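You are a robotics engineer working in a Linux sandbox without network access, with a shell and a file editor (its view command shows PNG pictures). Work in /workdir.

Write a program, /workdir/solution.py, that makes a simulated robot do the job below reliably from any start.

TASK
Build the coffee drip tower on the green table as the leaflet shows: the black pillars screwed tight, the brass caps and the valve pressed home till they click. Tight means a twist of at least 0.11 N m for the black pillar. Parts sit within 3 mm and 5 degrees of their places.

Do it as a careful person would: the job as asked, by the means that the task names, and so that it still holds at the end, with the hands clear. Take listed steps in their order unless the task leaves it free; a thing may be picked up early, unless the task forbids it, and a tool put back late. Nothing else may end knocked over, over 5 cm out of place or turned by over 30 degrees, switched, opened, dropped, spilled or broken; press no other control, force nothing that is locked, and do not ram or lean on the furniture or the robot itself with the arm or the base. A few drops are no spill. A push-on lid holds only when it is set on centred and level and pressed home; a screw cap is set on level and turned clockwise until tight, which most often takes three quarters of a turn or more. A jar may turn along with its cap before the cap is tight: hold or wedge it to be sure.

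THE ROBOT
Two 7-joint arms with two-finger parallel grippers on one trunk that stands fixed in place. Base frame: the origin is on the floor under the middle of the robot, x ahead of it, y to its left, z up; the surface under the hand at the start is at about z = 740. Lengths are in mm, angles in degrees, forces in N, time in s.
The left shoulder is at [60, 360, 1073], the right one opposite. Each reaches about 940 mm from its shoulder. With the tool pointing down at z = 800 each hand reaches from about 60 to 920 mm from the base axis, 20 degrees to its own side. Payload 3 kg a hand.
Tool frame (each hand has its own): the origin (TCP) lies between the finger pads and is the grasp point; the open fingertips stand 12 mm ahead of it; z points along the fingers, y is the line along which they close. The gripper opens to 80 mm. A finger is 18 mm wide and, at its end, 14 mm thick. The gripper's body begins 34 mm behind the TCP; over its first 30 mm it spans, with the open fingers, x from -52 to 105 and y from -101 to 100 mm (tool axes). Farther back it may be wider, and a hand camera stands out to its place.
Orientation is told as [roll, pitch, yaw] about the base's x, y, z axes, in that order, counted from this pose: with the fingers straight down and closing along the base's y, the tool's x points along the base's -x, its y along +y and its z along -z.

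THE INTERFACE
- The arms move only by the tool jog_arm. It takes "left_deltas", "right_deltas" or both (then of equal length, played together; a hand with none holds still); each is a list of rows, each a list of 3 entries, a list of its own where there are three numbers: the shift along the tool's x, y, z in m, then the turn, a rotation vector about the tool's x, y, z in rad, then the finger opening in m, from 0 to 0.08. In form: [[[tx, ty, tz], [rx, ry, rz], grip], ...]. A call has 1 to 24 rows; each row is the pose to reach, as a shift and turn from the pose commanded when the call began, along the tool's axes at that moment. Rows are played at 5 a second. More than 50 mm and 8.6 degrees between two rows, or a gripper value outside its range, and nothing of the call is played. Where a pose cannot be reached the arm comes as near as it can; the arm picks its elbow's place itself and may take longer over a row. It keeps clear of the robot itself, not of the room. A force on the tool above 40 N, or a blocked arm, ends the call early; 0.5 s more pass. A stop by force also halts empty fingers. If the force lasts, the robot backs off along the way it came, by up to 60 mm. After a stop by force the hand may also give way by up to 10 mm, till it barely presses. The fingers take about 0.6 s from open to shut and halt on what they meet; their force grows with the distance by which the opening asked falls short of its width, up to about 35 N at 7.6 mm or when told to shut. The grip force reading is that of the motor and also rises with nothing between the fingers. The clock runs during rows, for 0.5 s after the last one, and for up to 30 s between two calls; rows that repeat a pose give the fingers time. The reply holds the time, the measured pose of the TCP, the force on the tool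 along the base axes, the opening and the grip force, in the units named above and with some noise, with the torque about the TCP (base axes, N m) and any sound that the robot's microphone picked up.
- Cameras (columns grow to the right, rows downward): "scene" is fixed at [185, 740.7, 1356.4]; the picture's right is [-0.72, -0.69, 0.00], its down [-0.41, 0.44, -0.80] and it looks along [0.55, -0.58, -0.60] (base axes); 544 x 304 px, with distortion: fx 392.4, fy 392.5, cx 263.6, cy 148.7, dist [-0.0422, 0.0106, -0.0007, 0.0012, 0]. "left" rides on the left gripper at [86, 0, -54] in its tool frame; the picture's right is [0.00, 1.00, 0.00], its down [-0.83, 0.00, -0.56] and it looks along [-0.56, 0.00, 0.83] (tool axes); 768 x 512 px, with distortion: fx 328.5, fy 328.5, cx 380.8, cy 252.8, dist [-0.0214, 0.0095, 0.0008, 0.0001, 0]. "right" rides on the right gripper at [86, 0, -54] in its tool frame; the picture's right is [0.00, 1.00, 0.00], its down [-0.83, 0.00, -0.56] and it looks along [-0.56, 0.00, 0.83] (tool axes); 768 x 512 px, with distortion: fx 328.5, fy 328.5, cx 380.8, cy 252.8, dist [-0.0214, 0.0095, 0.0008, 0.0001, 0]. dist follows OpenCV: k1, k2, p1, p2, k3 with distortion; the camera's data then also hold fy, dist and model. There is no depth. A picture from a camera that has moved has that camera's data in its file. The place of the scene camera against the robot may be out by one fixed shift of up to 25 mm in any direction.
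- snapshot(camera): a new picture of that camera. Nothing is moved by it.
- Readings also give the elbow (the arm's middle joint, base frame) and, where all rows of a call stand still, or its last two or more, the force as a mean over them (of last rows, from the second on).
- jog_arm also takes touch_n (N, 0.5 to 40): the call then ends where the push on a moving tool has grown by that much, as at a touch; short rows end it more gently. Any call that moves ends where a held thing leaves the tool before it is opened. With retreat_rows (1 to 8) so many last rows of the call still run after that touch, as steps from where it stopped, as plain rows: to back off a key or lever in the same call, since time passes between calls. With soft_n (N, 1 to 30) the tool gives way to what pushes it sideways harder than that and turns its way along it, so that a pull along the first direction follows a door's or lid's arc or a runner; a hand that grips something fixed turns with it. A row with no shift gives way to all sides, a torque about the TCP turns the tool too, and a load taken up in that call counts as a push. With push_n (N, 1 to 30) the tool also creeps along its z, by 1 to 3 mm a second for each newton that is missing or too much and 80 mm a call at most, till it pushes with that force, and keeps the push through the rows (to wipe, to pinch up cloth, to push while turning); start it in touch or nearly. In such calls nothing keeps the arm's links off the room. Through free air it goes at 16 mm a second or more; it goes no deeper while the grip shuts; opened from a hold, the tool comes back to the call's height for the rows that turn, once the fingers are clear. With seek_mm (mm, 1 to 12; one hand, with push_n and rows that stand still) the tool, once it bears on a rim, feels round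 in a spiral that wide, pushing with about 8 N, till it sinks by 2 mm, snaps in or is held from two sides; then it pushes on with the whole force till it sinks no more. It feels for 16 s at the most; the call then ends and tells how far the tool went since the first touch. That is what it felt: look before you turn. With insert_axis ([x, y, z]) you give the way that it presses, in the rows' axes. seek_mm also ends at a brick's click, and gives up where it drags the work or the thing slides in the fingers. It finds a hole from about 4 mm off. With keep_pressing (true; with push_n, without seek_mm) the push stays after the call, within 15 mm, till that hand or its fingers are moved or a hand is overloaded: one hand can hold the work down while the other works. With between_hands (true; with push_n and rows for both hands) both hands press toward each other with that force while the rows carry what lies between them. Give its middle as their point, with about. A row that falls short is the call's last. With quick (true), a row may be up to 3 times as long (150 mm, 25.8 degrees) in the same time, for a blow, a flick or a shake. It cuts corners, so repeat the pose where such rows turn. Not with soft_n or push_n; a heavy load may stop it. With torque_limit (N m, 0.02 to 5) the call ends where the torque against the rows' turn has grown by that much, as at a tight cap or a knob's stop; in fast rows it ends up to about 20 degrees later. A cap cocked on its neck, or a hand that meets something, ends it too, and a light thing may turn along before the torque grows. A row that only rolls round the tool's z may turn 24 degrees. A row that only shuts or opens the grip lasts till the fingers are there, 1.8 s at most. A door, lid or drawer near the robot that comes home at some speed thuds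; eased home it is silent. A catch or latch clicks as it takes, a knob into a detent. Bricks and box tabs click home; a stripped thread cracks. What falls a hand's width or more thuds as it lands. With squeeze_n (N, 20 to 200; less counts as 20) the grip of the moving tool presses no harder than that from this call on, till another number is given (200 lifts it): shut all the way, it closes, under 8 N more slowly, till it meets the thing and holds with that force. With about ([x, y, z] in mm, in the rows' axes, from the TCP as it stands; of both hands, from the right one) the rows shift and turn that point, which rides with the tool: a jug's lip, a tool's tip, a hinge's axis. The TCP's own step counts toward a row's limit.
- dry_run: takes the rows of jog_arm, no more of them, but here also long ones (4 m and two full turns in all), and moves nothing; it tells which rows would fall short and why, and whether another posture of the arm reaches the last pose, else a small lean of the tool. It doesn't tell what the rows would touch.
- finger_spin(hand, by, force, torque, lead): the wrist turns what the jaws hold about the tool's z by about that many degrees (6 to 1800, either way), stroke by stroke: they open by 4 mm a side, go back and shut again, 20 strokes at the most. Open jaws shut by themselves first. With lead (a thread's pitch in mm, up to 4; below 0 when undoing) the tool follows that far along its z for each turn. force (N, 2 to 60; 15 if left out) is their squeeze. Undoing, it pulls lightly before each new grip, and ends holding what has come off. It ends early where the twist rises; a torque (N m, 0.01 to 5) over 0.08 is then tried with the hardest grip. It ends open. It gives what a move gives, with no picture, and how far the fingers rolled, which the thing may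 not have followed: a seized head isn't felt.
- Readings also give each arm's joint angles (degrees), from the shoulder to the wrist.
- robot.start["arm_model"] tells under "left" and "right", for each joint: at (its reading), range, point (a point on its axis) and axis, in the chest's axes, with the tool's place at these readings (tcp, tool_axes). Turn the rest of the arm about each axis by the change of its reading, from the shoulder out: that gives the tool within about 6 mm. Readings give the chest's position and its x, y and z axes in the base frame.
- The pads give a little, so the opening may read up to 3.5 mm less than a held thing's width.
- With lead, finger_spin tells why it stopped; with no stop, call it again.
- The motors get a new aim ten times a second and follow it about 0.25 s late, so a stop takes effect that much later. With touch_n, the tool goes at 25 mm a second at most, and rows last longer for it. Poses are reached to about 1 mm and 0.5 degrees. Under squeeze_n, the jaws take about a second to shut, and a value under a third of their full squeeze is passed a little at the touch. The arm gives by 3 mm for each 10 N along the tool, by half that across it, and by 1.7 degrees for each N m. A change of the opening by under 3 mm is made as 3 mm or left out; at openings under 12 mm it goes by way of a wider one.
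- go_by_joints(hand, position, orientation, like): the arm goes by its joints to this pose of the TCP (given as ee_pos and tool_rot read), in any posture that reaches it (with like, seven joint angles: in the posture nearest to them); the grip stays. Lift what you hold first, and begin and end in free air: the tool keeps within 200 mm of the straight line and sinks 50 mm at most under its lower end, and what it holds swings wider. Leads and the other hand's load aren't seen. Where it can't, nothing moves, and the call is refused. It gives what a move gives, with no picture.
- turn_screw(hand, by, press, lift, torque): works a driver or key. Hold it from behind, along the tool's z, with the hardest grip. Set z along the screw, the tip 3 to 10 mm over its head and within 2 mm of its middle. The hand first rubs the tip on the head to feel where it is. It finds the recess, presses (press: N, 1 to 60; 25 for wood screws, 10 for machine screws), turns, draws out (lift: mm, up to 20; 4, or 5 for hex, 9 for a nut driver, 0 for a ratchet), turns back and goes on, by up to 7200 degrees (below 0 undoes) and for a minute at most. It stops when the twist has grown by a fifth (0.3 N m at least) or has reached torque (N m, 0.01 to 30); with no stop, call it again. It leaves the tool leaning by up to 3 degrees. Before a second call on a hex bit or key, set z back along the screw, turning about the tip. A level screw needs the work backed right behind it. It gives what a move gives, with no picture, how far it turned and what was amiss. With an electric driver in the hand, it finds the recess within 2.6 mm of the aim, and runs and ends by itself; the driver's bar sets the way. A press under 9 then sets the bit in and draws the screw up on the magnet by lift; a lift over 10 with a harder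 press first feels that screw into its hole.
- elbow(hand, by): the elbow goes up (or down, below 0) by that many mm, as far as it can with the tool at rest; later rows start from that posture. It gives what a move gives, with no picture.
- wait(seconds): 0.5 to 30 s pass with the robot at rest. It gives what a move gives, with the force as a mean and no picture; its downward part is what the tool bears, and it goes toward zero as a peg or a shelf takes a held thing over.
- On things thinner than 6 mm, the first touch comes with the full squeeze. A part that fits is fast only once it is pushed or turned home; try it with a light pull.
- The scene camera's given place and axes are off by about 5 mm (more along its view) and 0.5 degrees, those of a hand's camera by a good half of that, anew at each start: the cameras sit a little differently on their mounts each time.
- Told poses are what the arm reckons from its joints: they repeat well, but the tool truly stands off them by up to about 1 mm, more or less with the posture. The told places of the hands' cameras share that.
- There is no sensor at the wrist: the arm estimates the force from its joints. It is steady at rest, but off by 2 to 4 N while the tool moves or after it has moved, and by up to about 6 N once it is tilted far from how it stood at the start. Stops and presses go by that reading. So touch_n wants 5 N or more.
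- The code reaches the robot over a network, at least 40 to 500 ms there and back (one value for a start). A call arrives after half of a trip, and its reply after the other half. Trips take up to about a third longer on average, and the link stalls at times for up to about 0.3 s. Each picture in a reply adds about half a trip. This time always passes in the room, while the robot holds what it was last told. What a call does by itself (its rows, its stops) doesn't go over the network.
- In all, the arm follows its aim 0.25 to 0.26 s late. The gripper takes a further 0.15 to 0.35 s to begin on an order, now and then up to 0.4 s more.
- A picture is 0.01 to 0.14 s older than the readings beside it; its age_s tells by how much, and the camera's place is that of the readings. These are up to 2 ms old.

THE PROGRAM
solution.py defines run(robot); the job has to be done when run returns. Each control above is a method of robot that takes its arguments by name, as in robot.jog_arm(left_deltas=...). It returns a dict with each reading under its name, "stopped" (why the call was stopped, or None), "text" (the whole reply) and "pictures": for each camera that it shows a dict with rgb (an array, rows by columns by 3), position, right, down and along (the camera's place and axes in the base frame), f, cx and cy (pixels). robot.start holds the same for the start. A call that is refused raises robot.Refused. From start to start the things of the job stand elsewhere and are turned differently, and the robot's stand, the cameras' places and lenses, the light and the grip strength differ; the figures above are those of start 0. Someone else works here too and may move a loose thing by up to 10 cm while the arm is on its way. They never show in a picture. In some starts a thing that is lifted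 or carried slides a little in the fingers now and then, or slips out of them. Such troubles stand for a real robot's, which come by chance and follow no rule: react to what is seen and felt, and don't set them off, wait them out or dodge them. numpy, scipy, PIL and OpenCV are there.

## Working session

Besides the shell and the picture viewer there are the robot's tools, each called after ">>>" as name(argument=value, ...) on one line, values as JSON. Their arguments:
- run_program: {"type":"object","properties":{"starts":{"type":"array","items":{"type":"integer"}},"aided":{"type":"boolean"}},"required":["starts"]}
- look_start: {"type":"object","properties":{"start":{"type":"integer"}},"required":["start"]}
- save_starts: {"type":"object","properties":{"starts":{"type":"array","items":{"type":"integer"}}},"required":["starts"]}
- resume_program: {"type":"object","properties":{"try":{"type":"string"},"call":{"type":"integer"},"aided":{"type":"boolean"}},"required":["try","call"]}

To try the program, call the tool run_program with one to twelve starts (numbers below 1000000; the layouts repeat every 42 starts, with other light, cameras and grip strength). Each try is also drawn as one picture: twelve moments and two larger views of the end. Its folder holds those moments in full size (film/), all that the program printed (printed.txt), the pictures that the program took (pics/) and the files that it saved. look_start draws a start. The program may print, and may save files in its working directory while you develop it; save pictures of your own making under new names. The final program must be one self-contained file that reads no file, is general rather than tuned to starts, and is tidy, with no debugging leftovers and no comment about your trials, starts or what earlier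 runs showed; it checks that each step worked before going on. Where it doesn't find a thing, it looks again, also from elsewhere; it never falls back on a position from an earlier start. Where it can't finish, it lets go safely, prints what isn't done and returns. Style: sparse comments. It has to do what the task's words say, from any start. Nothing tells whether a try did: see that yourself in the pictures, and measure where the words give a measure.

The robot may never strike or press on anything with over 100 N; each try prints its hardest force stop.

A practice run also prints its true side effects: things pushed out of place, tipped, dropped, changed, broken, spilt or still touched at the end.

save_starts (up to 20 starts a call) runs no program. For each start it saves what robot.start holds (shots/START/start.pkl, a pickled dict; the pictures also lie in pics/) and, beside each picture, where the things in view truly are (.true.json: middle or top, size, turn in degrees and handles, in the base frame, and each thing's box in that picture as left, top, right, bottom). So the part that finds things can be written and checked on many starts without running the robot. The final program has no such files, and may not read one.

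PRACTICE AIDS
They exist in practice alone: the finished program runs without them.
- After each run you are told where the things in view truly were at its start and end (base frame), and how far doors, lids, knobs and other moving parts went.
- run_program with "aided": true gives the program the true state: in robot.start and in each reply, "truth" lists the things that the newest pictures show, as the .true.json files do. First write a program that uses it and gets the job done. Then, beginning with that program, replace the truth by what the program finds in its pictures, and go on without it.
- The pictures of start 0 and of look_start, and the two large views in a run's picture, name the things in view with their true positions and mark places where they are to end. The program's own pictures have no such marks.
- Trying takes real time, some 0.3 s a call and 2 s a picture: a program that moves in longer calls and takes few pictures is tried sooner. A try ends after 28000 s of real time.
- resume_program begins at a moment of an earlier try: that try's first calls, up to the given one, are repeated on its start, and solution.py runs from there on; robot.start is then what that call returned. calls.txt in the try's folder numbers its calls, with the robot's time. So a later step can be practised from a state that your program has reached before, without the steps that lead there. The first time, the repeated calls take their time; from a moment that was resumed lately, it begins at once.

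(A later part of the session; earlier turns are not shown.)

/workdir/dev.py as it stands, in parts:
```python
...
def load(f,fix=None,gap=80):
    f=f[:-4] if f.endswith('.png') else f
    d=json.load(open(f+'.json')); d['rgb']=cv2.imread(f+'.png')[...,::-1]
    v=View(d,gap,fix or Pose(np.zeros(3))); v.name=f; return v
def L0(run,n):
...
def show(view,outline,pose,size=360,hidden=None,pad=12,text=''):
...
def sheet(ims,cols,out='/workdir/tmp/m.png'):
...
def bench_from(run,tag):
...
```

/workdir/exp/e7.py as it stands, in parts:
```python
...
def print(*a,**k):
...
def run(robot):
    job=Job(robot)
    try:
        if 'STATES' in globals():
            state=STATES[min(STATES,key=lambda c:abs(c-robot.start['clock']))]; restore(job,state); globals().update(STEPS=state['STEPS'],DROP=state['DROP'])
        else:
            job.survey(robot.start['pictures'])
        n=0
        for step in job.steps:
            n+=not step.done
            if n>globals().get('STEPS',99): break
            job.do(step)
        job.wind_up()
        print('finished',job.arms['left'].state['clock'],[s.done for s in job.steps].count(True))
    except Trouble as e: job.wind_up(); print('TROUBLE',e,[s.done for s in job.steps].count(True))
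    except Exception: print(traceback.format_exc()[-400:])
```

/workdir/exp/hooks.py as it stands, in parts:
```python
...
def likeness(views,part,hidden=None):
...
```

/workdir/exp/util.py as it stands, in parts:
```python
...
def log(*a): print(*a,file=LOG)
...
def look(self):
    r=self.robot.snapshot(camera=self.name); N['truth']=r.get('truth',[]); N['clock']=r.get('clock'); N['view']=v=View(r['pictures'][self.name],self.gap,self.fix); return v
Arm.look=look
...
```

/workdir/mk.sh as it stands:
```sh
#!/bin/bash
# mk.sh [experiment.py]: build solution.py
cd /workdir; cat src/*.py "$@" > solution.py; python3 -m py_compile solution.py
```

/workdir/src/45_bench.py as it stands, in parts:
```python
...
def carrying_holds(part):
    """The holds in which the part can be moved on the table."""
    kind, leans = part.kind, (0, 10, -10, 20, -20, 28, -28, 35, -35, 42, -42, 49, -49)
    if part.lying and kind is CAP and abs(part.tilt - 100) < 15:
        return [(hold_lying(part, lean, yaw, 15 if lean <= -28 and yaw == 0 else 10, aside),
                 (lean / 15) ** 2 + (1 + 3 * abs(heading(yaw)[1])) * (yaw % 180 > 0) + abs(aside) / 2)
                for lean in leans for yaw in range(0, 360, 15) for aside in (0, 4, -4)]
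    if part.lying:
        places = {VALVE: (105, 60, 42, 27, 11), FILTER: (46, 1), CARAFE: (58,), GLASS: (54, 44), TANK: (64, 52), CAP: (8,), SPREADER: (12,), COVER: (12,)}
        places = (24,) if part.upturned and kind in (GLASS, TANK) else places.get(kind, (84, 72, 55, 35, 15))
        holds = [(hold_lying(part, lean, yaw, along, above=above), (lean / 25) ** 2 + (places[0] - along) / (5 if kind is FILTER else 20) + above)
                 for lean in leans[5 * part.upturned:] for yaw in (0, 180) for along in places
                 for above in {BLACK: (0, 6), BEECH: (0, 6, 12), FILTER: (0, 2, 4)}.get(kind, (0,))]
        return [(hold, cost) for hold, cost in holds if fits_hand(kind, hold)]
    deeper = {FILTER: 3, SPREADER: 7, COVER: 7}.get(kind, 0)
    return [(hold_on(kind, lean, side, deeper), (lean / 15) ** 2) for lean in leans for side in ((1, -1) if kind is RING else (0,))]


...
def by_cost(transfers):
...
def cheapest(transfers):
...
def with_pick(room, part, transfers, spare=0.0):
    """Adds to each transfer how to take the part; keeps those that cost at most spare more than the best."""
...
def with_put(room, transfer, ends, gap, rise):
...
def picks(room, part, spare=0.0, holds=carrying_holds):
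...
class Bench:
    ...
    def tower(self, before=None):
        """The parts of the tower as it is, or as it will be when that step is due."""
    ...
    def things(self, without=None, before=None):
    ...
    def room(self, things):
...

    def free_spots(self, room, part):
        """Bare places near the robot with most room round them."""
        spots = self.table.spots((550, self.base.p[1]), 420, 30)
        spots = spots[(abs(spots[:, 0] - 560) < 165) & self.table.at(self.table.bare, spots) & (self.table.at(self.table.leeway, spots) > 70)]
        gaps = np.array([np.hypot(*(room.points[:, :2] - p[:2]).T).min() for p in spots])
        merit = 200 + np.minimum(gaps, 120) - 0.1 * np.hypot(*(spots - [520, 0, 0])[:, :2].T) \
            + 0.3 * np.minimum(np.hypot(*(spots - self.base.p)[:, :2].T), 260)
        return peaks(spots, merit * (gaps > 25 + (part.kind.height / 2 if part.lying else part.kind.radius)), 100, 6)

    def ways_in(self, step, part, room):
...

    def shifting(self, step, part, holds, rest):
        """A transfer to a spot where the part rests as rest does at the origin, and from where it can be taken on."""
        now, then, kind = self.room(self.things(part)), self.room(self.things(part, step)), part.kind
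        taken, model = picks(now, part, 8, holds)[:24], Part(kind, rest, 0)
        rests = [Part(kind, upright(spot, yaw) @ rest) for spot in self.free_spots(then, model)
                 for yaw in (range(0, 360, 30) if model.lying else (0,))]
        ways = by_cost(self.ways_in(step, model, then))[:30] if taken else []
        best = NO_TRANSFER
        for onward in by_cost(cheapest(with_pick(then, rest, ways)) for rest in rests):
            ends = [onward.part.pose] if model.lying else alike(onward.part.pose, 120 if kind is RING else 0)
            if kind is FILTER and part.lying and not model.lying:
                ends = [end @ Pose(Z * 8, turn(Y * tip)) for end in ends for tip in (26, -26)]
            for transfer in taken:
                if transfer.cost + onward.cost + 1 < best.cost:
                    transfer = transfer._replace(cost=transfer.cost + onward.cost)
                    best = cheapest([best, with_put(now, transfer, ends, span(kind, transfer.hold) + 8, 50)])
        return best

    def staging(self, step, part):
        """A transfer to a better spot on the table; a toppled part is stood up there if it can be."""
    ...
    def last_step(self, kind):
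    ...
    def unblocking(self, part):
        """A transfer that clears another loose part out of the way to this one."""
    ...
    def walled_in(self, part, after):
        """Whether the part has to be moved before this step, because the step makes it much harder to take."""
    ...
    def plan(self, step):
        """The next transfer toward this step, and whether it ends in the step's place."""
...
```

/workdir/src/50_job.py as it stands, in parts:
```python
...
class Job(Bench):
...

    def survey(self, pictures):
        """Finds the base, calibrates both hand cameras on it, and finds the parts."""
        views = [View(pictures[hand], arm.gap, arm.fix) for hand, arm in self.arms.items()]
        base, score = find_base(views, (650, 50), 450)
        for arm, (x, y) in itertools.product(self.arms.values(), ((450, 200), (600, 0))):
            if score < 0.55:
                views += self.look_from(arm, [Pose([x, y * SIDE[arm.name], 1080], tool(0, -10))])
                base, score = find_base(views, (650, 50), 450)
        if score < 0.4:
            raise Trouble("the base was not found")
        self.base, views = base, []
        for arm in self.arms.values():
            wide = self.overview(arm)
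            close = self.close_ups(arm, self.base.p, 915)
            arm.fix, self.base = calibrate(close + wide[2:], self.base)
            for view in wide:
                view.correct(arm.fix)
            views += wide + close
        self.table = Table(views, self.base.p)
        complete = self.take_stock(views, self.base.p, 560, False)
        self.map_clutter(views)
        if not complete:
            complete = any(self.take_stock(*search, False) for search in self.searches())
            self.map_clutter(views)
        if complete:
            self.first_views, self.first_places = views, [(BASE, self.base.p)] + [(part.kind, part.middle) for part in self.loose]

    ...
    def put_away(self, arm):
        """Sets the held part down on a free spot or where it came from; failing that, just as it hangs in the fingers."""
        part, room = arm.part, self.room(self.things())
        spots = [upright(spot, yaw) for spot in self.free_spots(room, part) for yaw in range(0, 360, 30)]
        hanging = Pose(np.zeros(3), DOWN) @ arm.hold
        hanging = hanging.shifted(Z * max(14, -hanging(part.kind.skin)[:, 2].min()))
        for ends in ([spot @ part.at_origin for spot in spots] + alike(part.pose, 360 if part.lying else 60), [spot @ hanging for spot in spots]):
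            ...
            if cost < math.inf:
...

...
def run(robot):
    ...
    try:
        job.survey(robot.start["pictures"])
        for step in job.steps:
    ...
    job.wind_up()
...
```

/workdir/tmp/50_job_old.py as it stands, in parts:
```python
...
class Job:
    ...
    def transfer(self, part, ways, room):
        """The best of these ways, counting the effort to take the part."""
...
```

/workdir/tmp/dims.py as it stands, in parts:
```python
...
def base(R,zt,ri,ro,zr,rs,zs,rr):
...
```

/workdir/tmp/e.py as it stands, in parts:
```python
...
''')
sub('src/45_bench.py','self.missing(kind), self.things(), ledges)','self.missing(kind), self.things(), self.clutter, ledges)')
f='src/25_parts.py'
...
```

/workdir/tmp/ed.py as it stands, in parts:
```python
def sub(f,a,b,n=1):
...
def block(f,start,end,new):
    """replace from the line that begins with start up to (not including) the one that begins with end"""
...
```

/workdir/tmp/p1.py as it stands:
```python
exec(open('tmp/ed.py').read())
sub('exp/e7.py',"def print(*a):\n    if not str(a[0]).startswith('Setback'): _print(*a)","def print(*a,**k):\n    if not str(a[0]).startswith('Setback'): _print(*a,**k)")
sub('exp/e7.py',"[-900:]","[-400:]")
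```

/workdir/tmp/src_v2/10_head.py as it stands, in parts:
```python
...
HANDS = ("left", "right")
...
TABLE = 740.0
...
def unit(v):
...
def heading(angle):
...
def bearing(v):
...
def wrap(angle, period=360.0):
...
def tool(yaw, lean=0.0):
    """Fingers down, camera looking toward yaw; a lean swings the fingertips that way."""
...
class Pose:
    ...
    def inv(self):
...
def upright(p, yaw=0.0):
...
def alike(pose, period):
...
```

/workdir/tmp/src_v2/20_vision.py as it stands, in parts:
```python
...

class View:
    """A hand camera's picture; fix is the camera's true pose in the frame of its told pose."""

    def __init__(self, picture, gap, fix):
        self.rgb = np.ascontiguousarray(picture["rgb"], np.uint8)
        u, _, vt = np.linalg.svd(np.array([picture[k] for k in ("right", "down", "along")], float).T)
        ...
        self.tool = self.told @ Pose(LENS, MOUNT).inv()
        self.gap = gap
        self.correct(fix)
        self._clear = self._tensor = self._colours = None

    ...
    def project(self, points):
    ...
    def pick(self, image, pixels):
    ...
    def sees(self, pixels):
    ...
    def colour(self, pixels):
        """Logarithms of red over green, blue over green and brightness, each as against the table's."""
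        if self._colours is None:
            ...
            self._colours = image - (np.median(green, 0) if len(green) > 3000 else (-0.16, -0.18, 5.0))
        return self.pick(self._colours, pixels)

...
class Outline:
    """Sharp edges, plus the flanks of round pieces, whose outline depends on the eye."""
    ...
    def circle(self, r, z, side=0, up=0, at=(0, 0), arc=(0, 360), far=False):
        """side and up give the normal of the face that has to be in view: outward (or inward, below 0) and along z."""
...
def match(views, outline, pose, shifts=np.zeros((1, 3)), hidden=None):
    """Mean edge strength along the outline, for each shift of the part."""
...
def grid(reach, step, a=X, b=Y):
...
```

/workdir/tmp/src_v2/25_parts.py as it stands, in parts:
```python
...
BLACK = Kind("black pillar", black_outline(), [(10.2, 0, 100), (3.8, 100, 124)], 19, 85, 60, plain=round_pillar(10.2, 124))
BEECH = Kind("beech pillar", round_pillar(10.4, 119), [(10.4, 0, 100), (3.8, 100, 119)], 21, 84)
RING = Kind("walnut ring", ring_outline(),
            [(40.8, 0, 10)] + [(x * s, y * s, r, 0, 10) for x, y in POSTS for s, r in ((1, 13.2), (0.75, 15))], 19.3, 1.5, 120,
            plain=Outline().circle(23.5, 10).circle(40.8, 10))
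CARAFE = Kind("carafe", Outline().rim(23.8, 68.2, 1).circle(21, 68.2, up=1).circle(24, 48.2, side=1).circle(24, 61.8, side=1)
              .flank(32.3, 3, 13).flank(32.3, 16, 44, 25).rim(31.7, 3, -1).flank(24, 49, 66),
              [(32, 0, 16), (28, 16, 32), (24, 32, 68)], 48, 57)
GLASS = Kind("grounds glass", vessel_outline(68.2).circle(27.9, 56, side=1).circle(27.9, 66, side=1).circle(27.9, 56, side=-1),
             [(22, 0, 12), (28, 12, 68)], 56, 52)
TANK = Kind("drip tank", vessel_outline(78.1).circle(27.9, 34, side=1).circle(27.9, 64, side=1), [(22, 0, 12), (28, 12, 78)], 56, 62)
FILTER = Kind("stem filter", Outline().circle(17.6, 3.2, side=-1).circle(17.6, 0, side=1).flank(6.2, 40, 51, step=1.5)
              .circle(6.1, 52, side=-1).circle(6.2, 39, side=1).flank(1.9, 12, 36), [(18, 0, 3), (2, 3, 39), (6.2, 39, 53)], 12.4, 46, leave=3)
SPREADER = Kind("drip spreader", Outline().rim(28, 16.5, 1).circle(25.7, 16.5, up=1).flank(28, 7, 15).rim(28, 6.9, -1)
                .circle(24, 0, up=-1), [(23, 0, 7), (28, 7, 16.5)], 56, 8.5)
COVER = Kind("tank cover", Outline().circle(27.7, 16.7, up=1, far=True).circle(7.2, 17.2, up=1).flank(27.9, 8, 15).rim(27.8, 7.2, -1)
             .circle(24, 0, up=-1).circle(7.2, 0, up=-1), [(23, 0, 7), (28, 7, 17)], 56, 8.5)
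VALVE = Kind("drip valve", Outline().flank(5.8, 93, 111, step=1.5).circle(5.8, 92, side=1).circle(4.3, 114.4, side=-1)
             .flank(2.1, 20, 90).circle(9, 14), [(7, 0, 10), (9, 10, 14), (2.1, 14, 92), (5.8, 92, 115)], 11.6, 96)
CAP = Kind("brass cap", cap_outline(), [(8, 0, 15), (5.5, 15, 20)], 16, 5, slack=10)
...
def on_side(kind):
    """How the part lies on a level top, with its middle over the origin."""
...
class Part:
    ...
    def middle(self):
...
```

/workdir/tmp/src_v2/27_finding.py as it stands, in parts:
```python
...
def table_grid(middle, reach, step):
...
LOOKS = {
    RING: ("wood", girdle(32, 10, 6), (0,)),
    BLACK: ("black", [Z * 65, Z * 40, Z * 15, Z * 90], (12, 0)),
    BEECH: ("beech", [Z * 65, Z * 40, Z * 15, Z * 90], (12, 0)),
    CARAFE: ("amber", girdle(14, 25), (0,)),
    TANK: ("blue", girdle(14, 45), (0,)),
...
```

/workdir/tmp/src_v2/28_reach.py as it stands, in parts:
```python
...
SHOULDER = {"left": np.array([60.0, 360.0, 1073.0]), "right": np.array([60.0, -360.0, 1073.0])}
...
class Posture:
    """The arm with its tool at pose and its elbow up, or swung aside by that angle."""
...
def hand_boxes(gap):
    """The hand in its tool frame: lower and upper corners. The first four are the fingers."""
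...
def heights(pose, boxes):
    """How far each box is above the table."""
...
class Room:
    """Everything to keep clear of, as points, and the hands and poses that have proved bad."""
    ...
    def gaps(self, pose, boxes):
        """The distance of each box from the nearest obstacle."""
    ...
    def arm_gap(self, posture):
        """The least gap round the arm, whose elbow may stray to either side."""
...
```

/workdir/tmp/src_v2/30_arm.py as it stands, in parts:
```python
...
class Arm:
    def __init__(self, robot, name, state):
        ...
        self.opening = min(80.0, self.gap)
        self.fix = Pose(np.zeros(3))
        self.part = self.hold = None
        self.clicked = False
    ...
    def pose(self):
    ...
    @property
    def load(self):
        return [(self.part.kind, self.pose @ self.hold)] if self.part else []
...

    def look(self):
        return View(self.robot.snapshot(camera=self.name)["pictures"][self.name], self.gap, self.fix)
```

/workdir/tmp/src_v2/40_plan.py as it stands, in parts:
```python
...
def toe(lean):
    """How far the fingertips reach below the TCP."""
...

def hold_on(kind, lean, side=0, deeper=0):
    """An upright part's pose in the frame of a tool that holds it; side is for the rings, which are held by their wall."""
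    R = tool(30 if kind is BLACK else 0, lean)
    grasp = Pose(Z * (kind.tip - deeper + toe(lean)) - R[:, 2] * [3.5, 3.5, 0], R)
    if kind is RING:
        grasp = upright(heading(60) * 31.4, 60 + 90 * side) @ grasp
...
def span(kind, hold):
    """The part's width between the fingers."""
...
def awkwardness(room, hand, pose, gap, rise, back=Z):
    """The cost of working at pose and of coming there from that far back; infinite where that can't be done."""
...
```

View /workdir/tmp/m.png

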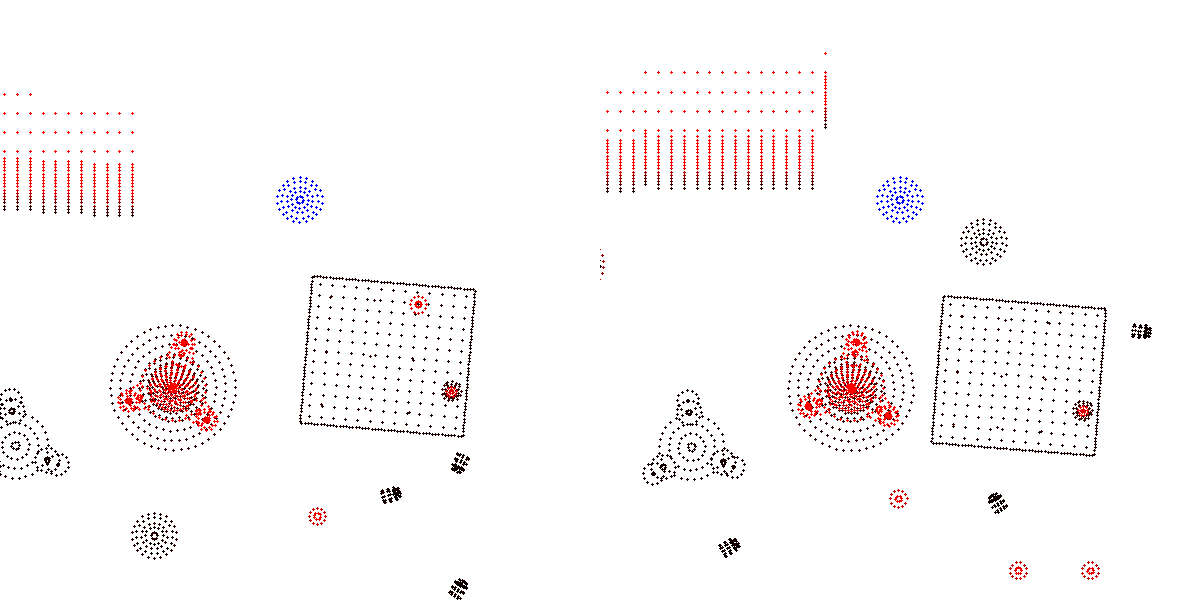

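```bash
cd /workdir; cat > tmp/t21.py <<'EOF'
exec(open('/workdir/dev.py').read())
B=bench_from('058_start137','13'); part=[p for p in B.loose if p.kind is SPREADER][0]
for t in picks(Room(np.zeros((1,3))),part,50):
    g=t.start@t.hold.inv(); P=Posture(t.hand,g); gap=72
    print(t.hand,round(t.cost,1),'yaw %.0f lean %.0f'%(wrap(bearing(g.R[:,1])-90),np.degrees(np.arcsin(-g.R[2,0]))),'span %.0f'%P.span,'heights',heights(g,hand_boxes(gap)).round(0))
    for n,pts in [('clutter',B.clutter)]+[(k.name,p(k.skin)) for k,p in B.things(part)]:
        r=Room(pts); c=awkwardness(r,t.hand,g,gap,60)
        if c>t.cost+3: print('    ',n,c,r.gaps(g,hand_boxes(gap)).round(0),round(r.arm_gap(P)))
print(B.unblocking(part)[:3])
for k in (SPREADER,COVER,GLASS,TANK,CARAFE,FILTER,RING,CAP,VALVE,BEECH):
    best=0
    for r in range(850,990,5):
        p=SHOULDER['right']*[1,1,0]+heading(15)*r+Z*TABLE
        parts=[Part(k,upright(p,y)@on_side(k)) for y in (0,90,195)] if k in(CAP,VALVE) else [Part(k,upright(p))]
        if all(picks(Room(np.zeros((1,3))),q) for q in parts): best=r
    print(k.name,best,end='; ')
EOF
python3 tmp/t21.py
```

```text
right 12.6 yaw -165 lean -35 span 716 heights [ 2.  2. 15. 15. 33. 60. 20. 95. 81. 56.]
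     black pillar inf [188. 143. 179. 123.  73.  75.  92. 176. 139.   9.] -6
     black pillar inf [50. 50. 50. 50. 50. 50. 50. 50. 50. 50.] -8
     carafe inf [221. 179. 211. 159. 116. 119. 124. 230. 185.  61.] 2
     walnut ring inf [214. 176. 195. 147.  78.  82. 113. 173. 137.  14.] -32
     grounds glass inf [50. 50. 50. 50. 50. 50. 50. 50. 50. 50.] -19
     stem filter inf [50. 50. 50. 50. 50. 50. 50. 50. 50. 50.] -8
right 15.0 yaw 180 lean -42 span 715 heights [ 2.  2. 13. 13. 29. 51. 12. 99. 78. 40.]
     black pillar inf [179. 156. 163. 135.  84.  71.  79. 168. 125.   2.] 16
     black pillar inf [50. 50. 50. 50. 50. 50. 50. 50. 50. 50.] -8
     carafe inf [212. 192. 195. 171. 126. 113. 113. 222. 171.  55.] 2
     walnut ring inf [206. 187. 183. 159.  93.  85. 110. 165. 124.  28.] -10
     grounds glass inf [50. 50. 50. 50. 50. 50. 50. 50. 50. 50.] 7
right 20.2 yaw 180 lean -49 span 710 heights [  2.   2.  12.  12.  24.  41.   4. 101.  74.  24.]
     clutter inf [108.  59.  87.  51.  40.  49.  45.  94. 111.   7.] -10
     black pillar inf [179. 156. 162. 133.  77.  65.  76. 154. 116.   0.] 3
     walnut ring inf [207. 188. 183. 159.  93.  87. 115. 151. 117.  32.] -1
left 20.3 yaw 180 lean -49 span 712 heights [  2.   2.  12.  12.  24.  41.   4. 101.  74.  24.]
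     base inf [166. 146. 147. 123.  81.  68.  65. 178. 126.  18.] -10
     black pillar inf [179. 156. 162. 133.  77.  65.  76. 154. 116.   0.] -49
     black pillar inf [50. 50. 50. 50. 50. 50. 50. 50. 50. 50.] -48
     black pillar inf [50. 50. 50. 50. 50. 50. 50. 50. 50. 50.] -8
     carafe inf [212. 192. 193. 168. 117. 103. 111. 209. 160.  35.] -52
     walnut ring inf [207. 188. 183. 159.  93.  87. 115. 151. 117.  32.] -60
     grounds glass inf [50. 50. 50. 50. 50. 50. 50. 50. 50. 50.] -60
     stem filter inf [50. 50. 50. 50. 50. 50. 50. 50. 50. 50.] -40
(inf, None, None)
drip spreader 880; tank cover 880; grounds glass 900; drip tank 905; carafe 900; stem filter 895; walnut ring 855; brass cap 885; drip valve 0; beech pillar 910; 
```

```bash
cd /workdir && python3 - <<'EOF'
import re,glob,numpy as np
for f in sorted(glob.glob('runs/0[3-5]*/log.txt')):
    L=open(f).read().split('\n'); pick=None; slipped=False; n=0
    for i,l in enumerate(L):
        m=re.match(r'PLAN (.*) (left|right) cost.*pick \[(.*?)\]',l)
        if m: pick=(m[1],np.array(m[3].split(),float)); n+=1
        if 'slipped' in l or 'DROPPED' in l: slipped=True
        if 'TROUBLE' in l and 'is not where' in l and 'tower' not in l:
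            for k in L[i:i+14]:
                m=re.search(r"stock.*\('%s', \[(.*?)\]"%pick[0],k)
                if m:
                    p=np.array(m[1].split(','),float); d=np.hypot(*(p-pick[1])[:2]); R=lambda p:min(np.hypot(p[0]-60,p[1]-s) for s in(360,-360))
                    if d>15: print(f[5:-8],pick[0],'plan',n,pick[1][:2],p[:2],'moved %.0f'%d,'reach %.0f -> %.0f'%(R(pick[1]),R(p)),'after slip' if slipped else '')
                    break
EOF
grep "^PLAN" runs/058_start137/log.txt | cut -c1-130 | head -14; grep "^PLAN\|TROUBLE" runs/058_start136/log.txt | cut -c1-130 | head -14
```

```text
030_start1 brass cap plan 2 [ 653.8 -111.6] [ 633. -170.] moved 62 reach 644 -> 604 
030_start2 stem filter plan 9 [690.  270.5] [657. 334.] moved 72 reach 636 -> 598 
030_start3 brass cap plan 4 [ 686.8 -147.1] [ 746. -175.] moved 65 reach 662 -> 711 
032_start25 carafe plan 12 [483.9 237.7] [475. 213.] moved 26 reach 441 -> 440 after slip
041_start27 drip tank plan 22 [790.1 386.5] [823. 339.] moved 58 reach 731 -> 763 
041_start36 tank cover plan 1 [738.6  -7.8] [810. -29.] moved 74 reach 765 -> 820 
045_start20 drip spreader plan 4 [765.3 124.7] [783.  48.] moved 79 reach 744 -> 787 
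045_start59 tank cover plan 1 [764.1 -71.2] [ 807. -117.] moved 63 reach 761 -> 786 
046_start41 drip valve plan 3 [574.1  11.3] [534. 457.] moved 448 reach 621 -> 484 
046_start41 drip valve plan 6 [535.2 456.8] [537. 550.] moved 93 reach 485 -> 513 
046_start41 drip valve plan 7 [537.4 549.5] [581. 456.] moved 103 reach 514 -> 530 
046_start41 drip valve plan 8 [581.3 456.2] [535. 456.] moved 46 reach 530 -> 485 
046_start41 drip valve plan 9 [534.5 487.6] [564. 484.] moved 30 reach 491 -> 519 
046_start41 drip valve plan 10 [563.6 483.9] [567. 519.] moved 35 reach 519 -> 531 
046_start41 drip valve plan 12 [430.  342.8] [535. 490.] moved 181 reach 370 -> 492 
046_start41 drip valve plan 14 [563.6 483.8] [571. 555.] moved 72 reach 519 -> 547 
046_start41 drip valve plan 16 [572.4 555.1] [575. 591.] moved 36 reach 548 -> 564 
049_start45 grounds glass plan 10 [630.2 319.5] [548. 315.] moved 82 reach 572 -> 490 after slip
049_start52 brass cap plan 1 [858.1  52.6] [855. 149.] moved 96 reach 855 -> 823 
053_start109 drip tank plan 19 [607.8 347.8] [518. 342.] moved 90 reach 548 -> 458 
054_start106 brass cap plan 17 [434.6  74.8] [368.  28.] moved 81 reach 471 -> 453 
054_start114 carafe plan 5 [582.1 385.8] [658. 326.] moved 97 reach 523 -> 599 
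054_start118 walnut ring plan 7 [420.2 196.5] [445. 274.] moved 81 reach 396 -> 394 
054_start119 grounds glass plan 7 [612.7 335.1] [545. 261.] moved 100 reach 553 -> 495 
058_start136 drip spreader plan 6 [869.8 -24.5] [ 916. -101.] moved 89 reach 877 -> 894 
058_start140 drip spreader plan 1 [872.9 118.7] [915. 178.] moved 73 reach 848 -> 874 
PLAN black pillar right cost 5.0 pick [ 643.2 -129.1  813.6] 54/-0 stage [430.  209.5 740. ] 60/-0 8.0s
PLAN black pillar left cost 4.2 pick [647.5 -74.1 813.6] -62/-0 stage [400.  -30.5 740. ] -45/-0 1.2s
PLAN beech pillar right cost 4.4 pick [ 712.8 -134.8  811.1] 60/-0 stage [490.   -0.5 740. ] 60/-0 4.6s
PLAN beech pillar right cost 4.0 pick [ 708.3 -189.6  811.1] 30/-10 stage [ 400.  -240.5  740. ] 15/-10 4.8s
PLAN beech pillar right cost 3.7 pick [717.3 -79.7 811.1] 30/-10 stage [ 400.  -150.5  740. ] 45/-10 5.1s
PLAN black pillar right cost 1.5 pick [430.  209.5 801.6] 60/-0 put 30/-0 16.5s
PLAN black pillar left cost 2.0 pick [400.  -30.5 801.6] -105/-0 put -19/-0 1.0s
PLAN brass cap right cost 24.0 pick [516.6  91.1 748. ] 136/-20 stage [425.  219.  749.9] 75/-20 11.2s
PLAN black pillar right cost 2.1 pick [ 638.8 -184.1  813.6] 54/-0 put 41/-0 0.6s
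PLAN carafe left cost 11.0 pick [390.1 319.8 774.1] -150/6 put -67/6 1.4s
PLAN walnut ring left cost 2.5 pick [781.8 266.2 745. ] -2/-0 put 23/-0 1.5s
PLAN grounds glass left cost 1.5 pick [667.8 417.5 774.1] -0/-0 put -6/-0 2.3s
PLAN stem filter right cost 5.1 pick [432.7  91.9 766. ] 75/-0 put 38/-0 0.8s
PLAN brass cap left cost 26.0 pick [858.5  52.  748. ] 169/-28 stage [ 421.4 -295.   749.9] 60/-28 12.5s
PLAN black pillar right cost 5.5 pick [ 714.8 -243.7  813.6] 52/-0 put 30/-0 1.3s
PLAN black pillar right cost 3.4 pick [ 723.9 -133.8  813.6] 115/-0 put 8/-0 0.4s
PLAN black pillar right cost 3.8 pick [ 719.5 -188.6  813.6] -2/-0 stage [ 520.  -120.9  740. ] 30/-0 0.9s
PLAN beech pillar right cost 3.6 pick [ 793.8 -139.5  811.1] 60/-0 stage [400.  209.1 740. ] 60/-0 4.1s
PLAN drip spreader right cost 22.4 pick [869.8 -24.5 748.2] -165/-35 stage [400.  -30.9 740. ] 45/-35 4.1s
!! TROUBLE the drip spreader is not where it was
PLAN black pillar right cost 1.5 pick [ 520.  -120.9  801.6] 30/-0 put 34/-0 0.9s
PLAN carafe left cost 7.8 pick [537.3 381.4 774.1] -90/6 put -74/6 0.8s
PLAN walnut ring left cost 2.5 pick [779.  245.2 745. ] 11/-0 put 17/-0 1.0s
PLAN grounds glass left cost 1.5 pick [716.4 402.9 774.1] -0/-0 put -14/-0 1.7s
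PLAN beech pillar right cost 3.6 pick [ 789.  -194.5  811.1] 60/-0 stage [ 520. -123.  740.] 30/-0 4.3s
PLAN stem filter right cost 21.3 pick [ 927.2 -183.4  766. ] 165/-42 stage [400. -33. 740.] 60/-42 2.2s
PLAN stem filter left cost 5.4 pick [400. -33. 766.] -45/-0 put -29/-0 0.4s
```

```bash
cd /workdir && cat > tmp/t22.py <<'EOF'
exec(open('/workdir/dev.py').read())
B=bench_from('058_start137','05'); part=[p for p in B.loose if p.kind is SPREADER][0]
step=[s for s in B.steps if not s.done][0]; print(step.kind.name,B.walled_in(part,step),part.ease)
print('all',[(t.hand,round(t.cost,1)) for t in picks(B.room(B.things(part)),part,50)[:4]])
for t in picks(B.room(B.tower()),part,50):
    g=t.start@t.hold.inv(); P=Posture(t.hand,g); gap=72
    print(t.hand,round(t.cost,1),'yaw %.0f lean %.0f'%(wrap(bearing(g.R[:,1])-90),np.degrees(np.arcsin(-g.R[2,0]))),'span %.0f'%P.span)
    for n,pts in [('clutter',B.clutter)]+[(k.name,p(k.skin)) for k,p in B.things(part)]:
        r=Room(pts); c=awkwardness(r,t.hand,g,gap,60)
        if c>t.cost+3: print('    ',n,c,r.gaps(g,hand_boxes(gap)).round(0),round(r.arm_gap(P)))
print(B.staging(B.last_step(SPREADER),part)[:2],B.unblocking(part)[:2])
EOF
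python3 tmp/t22.py
```

```text
black pillar True [np.float64(12.558208618261462), inf]
all [('right', 13.7), ('right', np.float64(15.6))]
right 12.6 yaw -165 lean -35 span 716
right 15.0 yaw 180 lean -42 span 715
(inf, None) (inf, None)
```

```bash
cd /workdir && cat >> tmp/t22.py <<'EOF'
step=B.last_step(SPREADER); now,then=B.room(B.things(part)),B.room(B.things(part,step)); model=Part(SPREADER,part.at_origin,0)
taken=picks(now,part,8); ways=by_cost(B.ways_in(step,model,then))[:30]
for s in B.free_spots(then,model):
    r=Part(SPREADER,upright(s)); print(s,'onward %.1f'%cheapest(with_pick(then,r,ways)).cost,'put',[round(with_put(now,t,alike(r.pose,0),64,50).cost,1) for t in taken])
print([(p.kind.name,p.middle[:2].round().tolist()) for p in B.loose],B.base.p)
EOF
python3 tmp/t22.py | tail -8
```

```text
(inf, None) (inf, None)
[430.   479.47 740.  ] onward 5.3 put [inf, np.float64(inf)]
[ 490.   -300.53  740.  ] onward 8.7 put [inf, np.float64(inf)]
[520.   419.47 740.  ] onward 4.8 put [inf, np.float64(inf)]
[430.   -90.53 740.  ] onward 9.5 put [inf, np.float64(inf)]
[460.   269.47 740.  ] onward 6.6 put [inf, np.float64(inf)]
[700.   329.47 740.  ] onward 6.0 put [inf, np.float64(inf)]
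[('walnut ring', [782.0, 266.0]), ('walnut ring', [555.0, 258.0]), ('black pillar', [639.0, -184.0]), ('carafe', [390.0, 320.0]), ('drip tank', [783.0, 396.0]), ('tank cover', [811.0, -107.0]), ('stem filter', [433.0, 92.0]), ('drip spreader', [864.0, -2.0]), ('grounds glass', [668.0, 417.0]), ('drip valve', [600.0, -231.0]), ('brass cap', [486.0, -123.0]), ('brass cap', [699.0, -304.0]), ('brass cap', [517.0, 91.0]), ('black pillar', [430.0, 209.0]), ('black pillar', [400.0, -31.0]), ('beech pillar', [490.0, -1.0]), ('beech pillar', [400.0, -241.0]), ('beech pillar', [400.0, -151.0])] [630.59  59.47 740.  ]
```

```bash
cd /workdir && python3 - <<'EOF'
exec(open('tmp/ed.py').read())
f='src/40_plan.py'
sub(f,'''def hold_on(kind, lean, side=0, deeper=0):
    """An upright part's pose in the frame of a tool that holds it; side is for the rings, which are held by their wall."""
    R = tool(30 if kind is BLACK else 0, lean)
    grasp = Pose(Z * (kind.tip - deeper + toe(lean)) - R[:, 2] * [3.5, 3.5, 0], R)
''','''def hold_on(kind, lean, side=0, deeper=0, short=0):
    """An upright part's pose in the frame of a tool that holds it; side is for the rings, which are held by their wall.
    Leaning fingers may stop short of the middle, to reach farther."""
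    R = tool(30 if kind is BLACK else 0, lean)
    ahead = R[:, 2] * [1, 1, 0]
    grasp = Pose(Z * (kind.tip - deeper + toe(lean)) - 3.5 * ahead - short * unit(ahead), R)
''')
f='src/45_bench.py'
sub(f,'''    deeper = {FILTER: 3, SPREADER: 7, COVER: 7}.get(kind, 0)
    return [(hold_on(kind, lean, side, deeper), (lean / 15) ** 2) for lean in leans for side in ((1, -1) if kind is RING else (0,))]
''','''    disc = ((7, 0), (7, 9), (7, 16))
    grips = {FILTER: ((3, 0), (10, 8)), SPREADER: disc, COVER: disc}.get(kind, ((0, 0),))
    return [(hold_on(kind, lean, side, deeper, short), (lean / 15) ** 2 + (short / 5) ** 2) for lean in leans
            for side in ((1, -1) if kind is RING else (0,)) for deeper, short in grips if abs(lean) > 25 or not short]
''')
sub(f,'''    def free_spots(self, room, part):
        """Bare places near the robot with most room round them."""''','''    def free_spots(self, room, part, many):
        """Bare places near the robot with most room round them."""''')
sub(f,'''part.kind.radius)), 100, 6)''','''part.kind.radius)), *((55, 24) if many else (100, 6)))''')
sub(f,'''    def shifting(self, step, part, holds, rest):''','''    def shifting(self, step, part, holds, rest, many=False):''')
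sub(f,'''for spot in self.free_spots(then, model)
''','''for spot in self.free_spots(then, model, many)
''')
sub(f,'''span(kind, transfer.hold) + 8, 50)])
        return best
''','''span(kind, transfer.hold) + 8, 50)])
        return best if best.part or many or not taken else self.shifting(step, part, holds, rest, True)
''')
f='src/50_job.py'
sub(f,'self.free_spots(room, part) for yaw','self.free_spots(room, part, True) for yaw')
EOF
cat > tmp/t23.py <<'EOF'
exec(open('/workdir/dev.py').read())
D=lambda g:'%.0f/%.0f'%(wrap(bearing(g.R[:,1])-90),np.degrees(np.arcsin(-g.R[2,0])))
for run,tag in (('058_start136','12'),('058_start136','06'),('058_start137','13'),('058_start137','05'),('058_start137','00')):
    B=bench_from(run,tag); step=[s for s in B.steps if not s.done][0]; t1=time.time()
    try: t,final=B.plan(step); print(run,tag,t.part.kind.name,t.hand,'%.1f'%t.cost,D(t.start@t.hold.inv()),t.hold.inv().p,t.end.p,final,'%.0fs'%(time.time()-t1))
    except Trouble as e: print(run,tag,e)
for k in (SPREADER,COVER,FILTER):
    print(k.name,max(r for r in range(850,990,3) if picks(Room(np.zeros((1,3))),Part(k,upright(SHOULDER['right']*[1,1,0]+heading(20)*r+Z*TABLE)))))
EOF
python3 tmp/t23.py
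cat > tmp/t24.py <<'EOF'
exec(open('/workdir/dev.py').read())
B=bench_from('058_start135','00'); part=Part(GLASS,upright([628,332,740])); ims=[]; V=[]
for f in sorted(glob.glob('runs/058_start135/pics/*.png'))[3:22]:
    v=load(f,B.fix['left' if 'left' in f else 'right'])
    if v.sees(v.project(part.middle)):
        V.append(v); c=v.colour(v.project(part.pose(LOOKS[GLASS][1]))); print(f[-13:],c.mean(0),'table',v.colour(v.project(np.array([[560,290,740.],[690,400,740]]))).round(2).tolist(),'%.2f'%match([v],GLASS.outline,part.pose)[0]); ims.append(show(v,Outline().circle(1,0).circle(1,68),part.pose,260,pad=50))
print(likeness(V,part)); sheet(ims[:8],4)
EOF
python3 tmp/t24.py
```

```text
058_start136 12 drip spreader right 37.7 180/-42 [18.34  0.   16.44] [400.   -32.63 740.  ] False 12s
058_start136 06 carafe left 7.8 -90/6 [-0.37  0.   69.88] [680.13  57.5  763.  ] True 8s
058_start137 13 tank cover right 9.9 0/10 [-0.61  0.   14.88] [400.    89.05 740.  ] False 18s
058_start137 05 drip spreader left 22.0 180/-35 [11.01  0.   16.49] [430.   479.47 740.  ] False 11s
058_start137 00 drip spreader left 25.9 165/-35 [11.01  0.   16.49] [400.   -30.53 740.  ] False 13s
drip spreader 901
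tank cover 901
stem filter 904
/004_left.png [0.25 0.   0.12] table [[0.15, -0.07, 0.01], [0.15, -0.08, 0.03]] 0.50
/006_left.png [ 0.22 -0.01 -0.02] table [[0.15, -0.08, -0.07], [0.15, -0.08, -0.04]] 0.51
/008_left.png [0.13 0.11 0.21] table [[0.05000000074505806, 0.029999999329447746, 0.11999999731779099], [0.05000000074505806, 0.019999999552965164, 0.11999999731779099]] 0.41
027_right.png [0.11 0.08 0.15] table [[0.029999999329447746, 0.029999999329447746, 0.14000000059604645], [0.03999999910593033, 0.019999999552965164, 0.12999999523162842]] 0.38
029_right.png [0.11 0.08 0.12] table [[0.009999999776482582, 0.009999999776482582, 0.05999999865889549], [0.03999999910593033, 0.05000000074505806, 0.07999999821186066]] 0.49
/040_left.png [0.25 0.   0.07] table [[0.15, -0.08, -0.05], [0.15, -0.07, -0.04]] 0.50
/042_left.png [ 0.22 -0.01 -0.04] table [[0.16, -0.07, -0.08], [0.16, -0.08, -0.08]] 0.53
/045_left.png [0.25 0.01 0.03] table [[0.17, -0.06, -0.04], [0.17, -0.07, -0.02]] 0.41
0.15887211768511958
```

View /workdir/tmp/m.png

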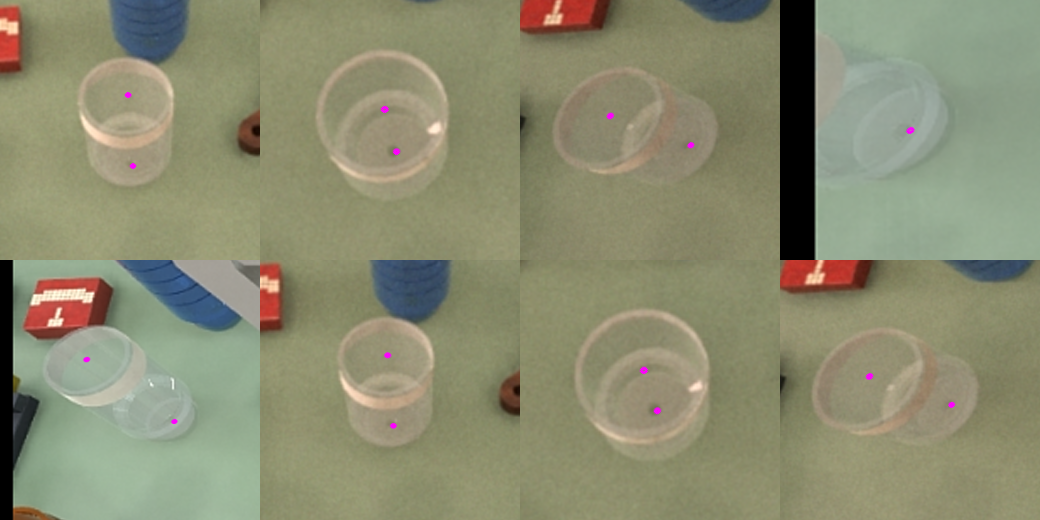

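```bash
cd /workdir && cat > tmp/t25.py <<'EOF'
exec(open('/workdir/dev.py').read())
R={}
for d in sorted(glob.glob('runs/0[3-5]*_start*'))+sorted(glob.glob('shots/*')):
    s=int(d.split('start')[-1].split('/')[-1])
    for h in HANDS:
        fs=sorted(glob.glob(f'{d}/pics/*{h}.png'))
        if (s,h) in R or len(fs)<3: continue
        v=load(fs[2]); g=table_grid((620,100),250,6); px=v.project(g); ok=v.sees(px)
        if ok.sum()<500: continue
        c=np.log(v.pick(cv2.GaussianBlur(v.rgb.astype(np.float32),(0,0),0.9),px[ok])+8); R[s,h]=np.median(np.c_[c[:,0]-c[:,1],c[:,2]-c[:,1],c.mean(1)],0)
A=np.array(list(R.values())); K=list(R); print(len(A),A.mean(0),A.std(0),A.min(0),A.max(0))
for i in(0,1): print([(K[j],A[j].round(2).tolist()) for j in np.argsort(-A[:,i])[:5]])
print('sum',np.sort(A[:,0]+A[:,1])[[0,1,-2,-1]])
ims=[cv2.resize(cv2.imread(sorted(glob.glob(f'runs/058_start135/pics/*{h}.png'))[i]),(480,320)) for h,i in (('left',0),('left',1),('right',0),('right',1))]
sheet(ims,2)
EOF
python3 tmp/t25.py
```

```text
172 [-0.14 -0.17  4.88] [0.03 0.03 0.1 ] [-0.22 -0.26  4.65] [-0.01 -0.11  5.2 ]
[((135, 'left'), [-0.009999999776482582, -0.25999999046325684, 4.869999885559082]), ((126, 'right'), [-0.019999999552965164, -0.18000000715255737, 4.769999980926514]), ((140, 'right'), [-0.019999999552965164, -0.11999999731779099, 4.800000190734863]), ((22, 'right'), [-0.05000000074505806, -0.20000000298023224, 4.889999866485596]), ((5, 'right'), [-0.05999999865889549, -0.23999999463558197, 4.769999980926514])]
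[((111, 'right'), [-0.1899999976158142, -0.10999999940395355, 4.880000114440918]), ((140, 'right'), [-0.019999999552965164, -0.11999999731779099, 4.800000190734863]), ((26, 'right'), [-0.15000000596046448, -0.11999999731779099, 4.849999904632568]), ((18, 'right'), [-0.12999999523162842, -0.12999999523162842, 4.96999979019165]), ((108, 'right'), [-0.1599999964237213, -0.12999999523162842, 4.989999771118164])]
sum [-0.38 -0.38 -0.19 -0.14]
```

View /workdir/tmp/m.png

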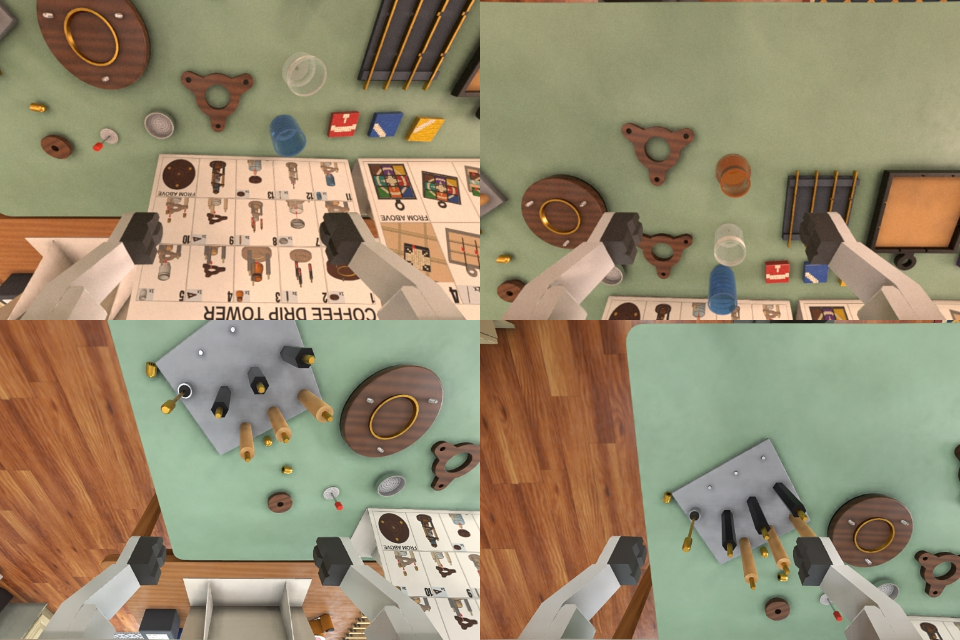

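```bash
cd /workdir && python3 - <<'EOF'
exec(open('tmp/ed.py').read())
f='src/20_vision.py'
sub(f,'''class View:
    """A hand camera's picture; fix is the camera's true pose in the frame of its told pose."""

    def __init__(self, picture, gap, fix):
''','''def log_colours(rgb):
    """Logarithms of red over green, blue over green and brightness."""
    r, g, b = cv2.split(np.log(cv2.GaussianBlur(np.asarray(rgb, np.float32), (0, 0), 0.9) + 8))
    return np.dstack([r - g, b - g, (r + g + b) / 3])


def typical(colours, near):
    """The median of those colours that have about this hue, if there are enough of them."""
    similar = colours[(abs(colours[:, :2] - near[:2]) < 0.07).all(1)]
    return np.median(similar, 0) if len(similar) > 3000 else near


def table_tint(rgb):
    """The table's colour under this camera's cast: the commonest of the greenish ones."""
    colours = log_colours(rgb).reshape(-1, 3)
    hues = grid(0.24, 0.02) + [-0.14, -0.26, 4.9]
    counts = cKDTree(colours[::7, :2]).query_ball_point(hues[:, :2], 0.04, return_length=True)
    return typical(colours, hues[(counts * np.clip(-hues[:, 0] - hues[:, 1] - 0.04, 0, 0.3) ** 2).argmax()])


class View:
    """A hand camera's picture; fix is the camera's true pose in the frame of its told pose, tint the table's colour in it."""

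    def __init__(self, picture, gap, fix, tint):
''')
sub(f,'''        self.gap = gap
''','''        self.gap, self.tint = gap, tint
''')
block(f,'''        """Logarithms of red over green, blue over green and brightness, each as against the table's."""''','''        return self.pick(self._colours, pixels)''','''        """The colours there, as against the table's."""
        if self._colours is None:
            image = log_colours(self.rgb)
            self._colours = image - typical(image[self.clear > 0], self.tint)
''')
f='src/30_arm.py'
sub(f,'''        self.fix = Pose(np.zeros(3))
''','''        self.fix, self.tint = Pose(np.zeros(3)), table_tint(state["pictures"][name]["rgb"])
''')
sub(f,'''    def look(self):
        return View(self.robot.snapshot(camera=self.name)["pictures"][self.name], self.gap, self.fix)
''','''    def view_in(self, reply):
        return View(reply["pictures"][self.name], self.gap, self.fix, self.tint)

    def look(self):
        return self.view_in(self.robot.snapshot(camera=self.name))
''')
f='src/50_job.py'
sub(f,'''    def survey(self, pictures):''','''    def survey(self, start):''')
sub(f,'''[View(pictures[hand], arm.gap, arm.fix) for hand, arm in self.arms.items()]''','''[arm.view_in(start) for arm in self.arms.values()]''')
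sub(f,'''job.survey(robot.start["pictures"])''','''job.survey(robot.start)''')
sub('exp/e7.py',"job.survey(robot.start['pictures'])","job.survey(robot.start)")
sub('exp/e7.py',"    job=Job(robot)\n","    if 'STATES' in globals(): robot.start['pictures']={h:robot.snapshot(camera=h)['pictures'][h] for h in HANDS}\n    job=Job(robot)\n")
sub('exp/util.py',"View(r['pictures'][self.name],self.gap,self.fix)","self.view_in(r)")
sub('dev.py',"    v=View(d,gap,fix or Pose(np.zeros(3)))","    v=View(d,gap,fix or Pose(np.zeros(3)),tint_of(os.path.dirname(f),'left' if 'left' in f else 'right'))")
sub('dev.py',"def load(","import functools\n@functools.cache\ndef tint_of(d,h): return table_tint(cv2.imread(sorted(glob.glob(f'{d}/*_{h}.png'))[0])[...,::-1])\ndef load(")
EOF
sed -n 58,75p src/20_vision.py; cat > tmp/t26.py <<'EOF'
exec(open('/workdir/tmp/t25.py').read().split('A=np.array')[0].replace("R[s,h]=np.median","D=globals().setdefault('DD',{}); D[s,h]=v.tint; R[s,h]=np.median"))
E=np.array([DD[k]-R[k] for k in R]); print(len(E),E.mean(0),E.std(0),abs(E).max(0)); print([(list(R)[j],E[j].round(2).tolist()) for j in np.argsort(-abs(E[:,:2]).max(1))[:5]])
EOF
python3 tmp/t26.py; python3 tmp/t24.py | cut -c1-50
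```

```text
        r = x * x + y * y
        radial = 1 + r * (k1 + r * (k2 + r * k3))
        u = self.K[0, 0] * (x * radial + 2 * p1 * x * y + p2 * (r + 2 * x * x)) + self.K[0, 2]
        v = self.K[1, 1] * (y * radial + p1 * (r + 2 * y * y) + 2 * p2 * x * y) + self.K[1, 2]
        return np.where(q[..., 2:] > 1, np.stack([u, v], -1), -1e3)

    @property
    def clear(self):
        """1 where the hand's own fingers do not hide the scene."""
        if self._clear is None:
            mask = np.ones(self.rgb.shape[:2], np.uint8)
            for side in (-1, 1):
                for near, far in zip(FINGER, FINGER[1:]):
                    corners = [(x * w, side * (self.gap / 2 + y), z) for z, w, *ys in (near, far) for y in ys for x in (-1, 1)]
                    cv2.fillConvexPoly(mask, cv2.convexHull(self.project(self.tool(corners)).astype(np.int32)), 0)
            mask[int(self.project(self.tool([17, 0, -34]))[1]):] = 0
            self._clear = cv2.erode(mask, np.ones((9, 9), np.uint8), borderValue=0)
        return self._clear
172 [-0.01 -0.    0.09] [0.02 0.01 0.08] [0.14 0.02 0.32]
[((140, 'right'), [-0.14000000059604645, -0.009999999776482582, 0.1599999964237213]), ((126, 'right'), [-0.12999999523162842, 0.0, 0.20999999344348907]), ((127, 'right'), [-0.09000000357627869, -0.009999999776482582, 0.12999999523162842]), ((43, 'right'), [-0.07999999821186066, -0.0, 0.12999999523162842]), ((1, 'right'), [-0.07999999821186066, -0.009999999776482582, 0.3100000023841858])]
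/004_left.png [0.09 0.08 0.13] table [[-0.00999999
/006_left.png [0.07 0.07 0.08] table [[0.0, 0.0, 0
/008_left.png [0.1  0.09 0.15] table [[0.019999999
027_right.png [0.11 0.08 0.15] table [[0.029999999
029_right.png [0.11 0.08 0.12] table [[0.009999999
/040_left.png [0.09 0.08 0.12] table [[-0.00999999
/042_left.png [0.07 0.07 0.08] table [[0.009999999
/045_left.png [0.1  0.09 0.15] table [[0.019999999
0.47661635305535877
```

```bash
cd /workdir; grep -h -B1 -A3 "CENTRE" runs/058*/log.txt | grep -v "^--\|checkpoint" | cut -c1-120 | head -60; ./mk.sh exp/util.py exp/hooks.py exp/e7.py
```

```text
  seat 0.81 [-0.2  1.5] base [628.3 112.2] -7.0 T[628.0, 114.0, 1044.0] tilt 0 d086
  CENTRE tank cover [-0.2  1.5  0. ] axis [628.  112.3]
  seat 0.83 [-0.   0.1] base [628.1 112.8] -7.0 T[628.0, 112.0, 1044.0] tilt 0 d087
  centred axis [628.  112.3]
  seat 0.80 [-0.6 -1.6] base [577.3   8.9] -9.9 T[577.0, 7.0, 1044.0] tilt 0 d092
  CENTRE tank cover [-0.6 -1.6  0. ] axis [577.7   8.7]
  seat 0.81 [-0.2 -0.2] base [577.2   8.8] -9.9 T[577.0, 9.0, 1044.0] tilt 0 d093
  centred axis [577.7   8.7]
  seat 0.69 [-0.7  1.3] base [727.6 118.8] -14.1 T[726.0, 119.0, 886.0] tilt 0 d041
  CENTRE stem filter [-0.7  1.3  0. ] axis [727.7 117.3]
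  seat 0.68 [ 0.3 -0.4] base [727.7 118.1] -14.1 T[727.0, 117.0, 886.0] tilt 0 d042
  centred axis [727.7 117.3]
  seat 0.71 [ 0.5 -1.3] base [727.6 118.1] -14.2 T[727.0, 116.0, 925.0] tilt 0 d046
  CENTRE drip spreader [ 0.5 -1.3  0. ] axis [727.7 117.3]
  seat 0.71 [-0.  -0.3] base [727.3 117.7] -14.2 T[727.0, 117.0, 925.0] tilt 0 d047
  centred axis [727.7 117.3]
```

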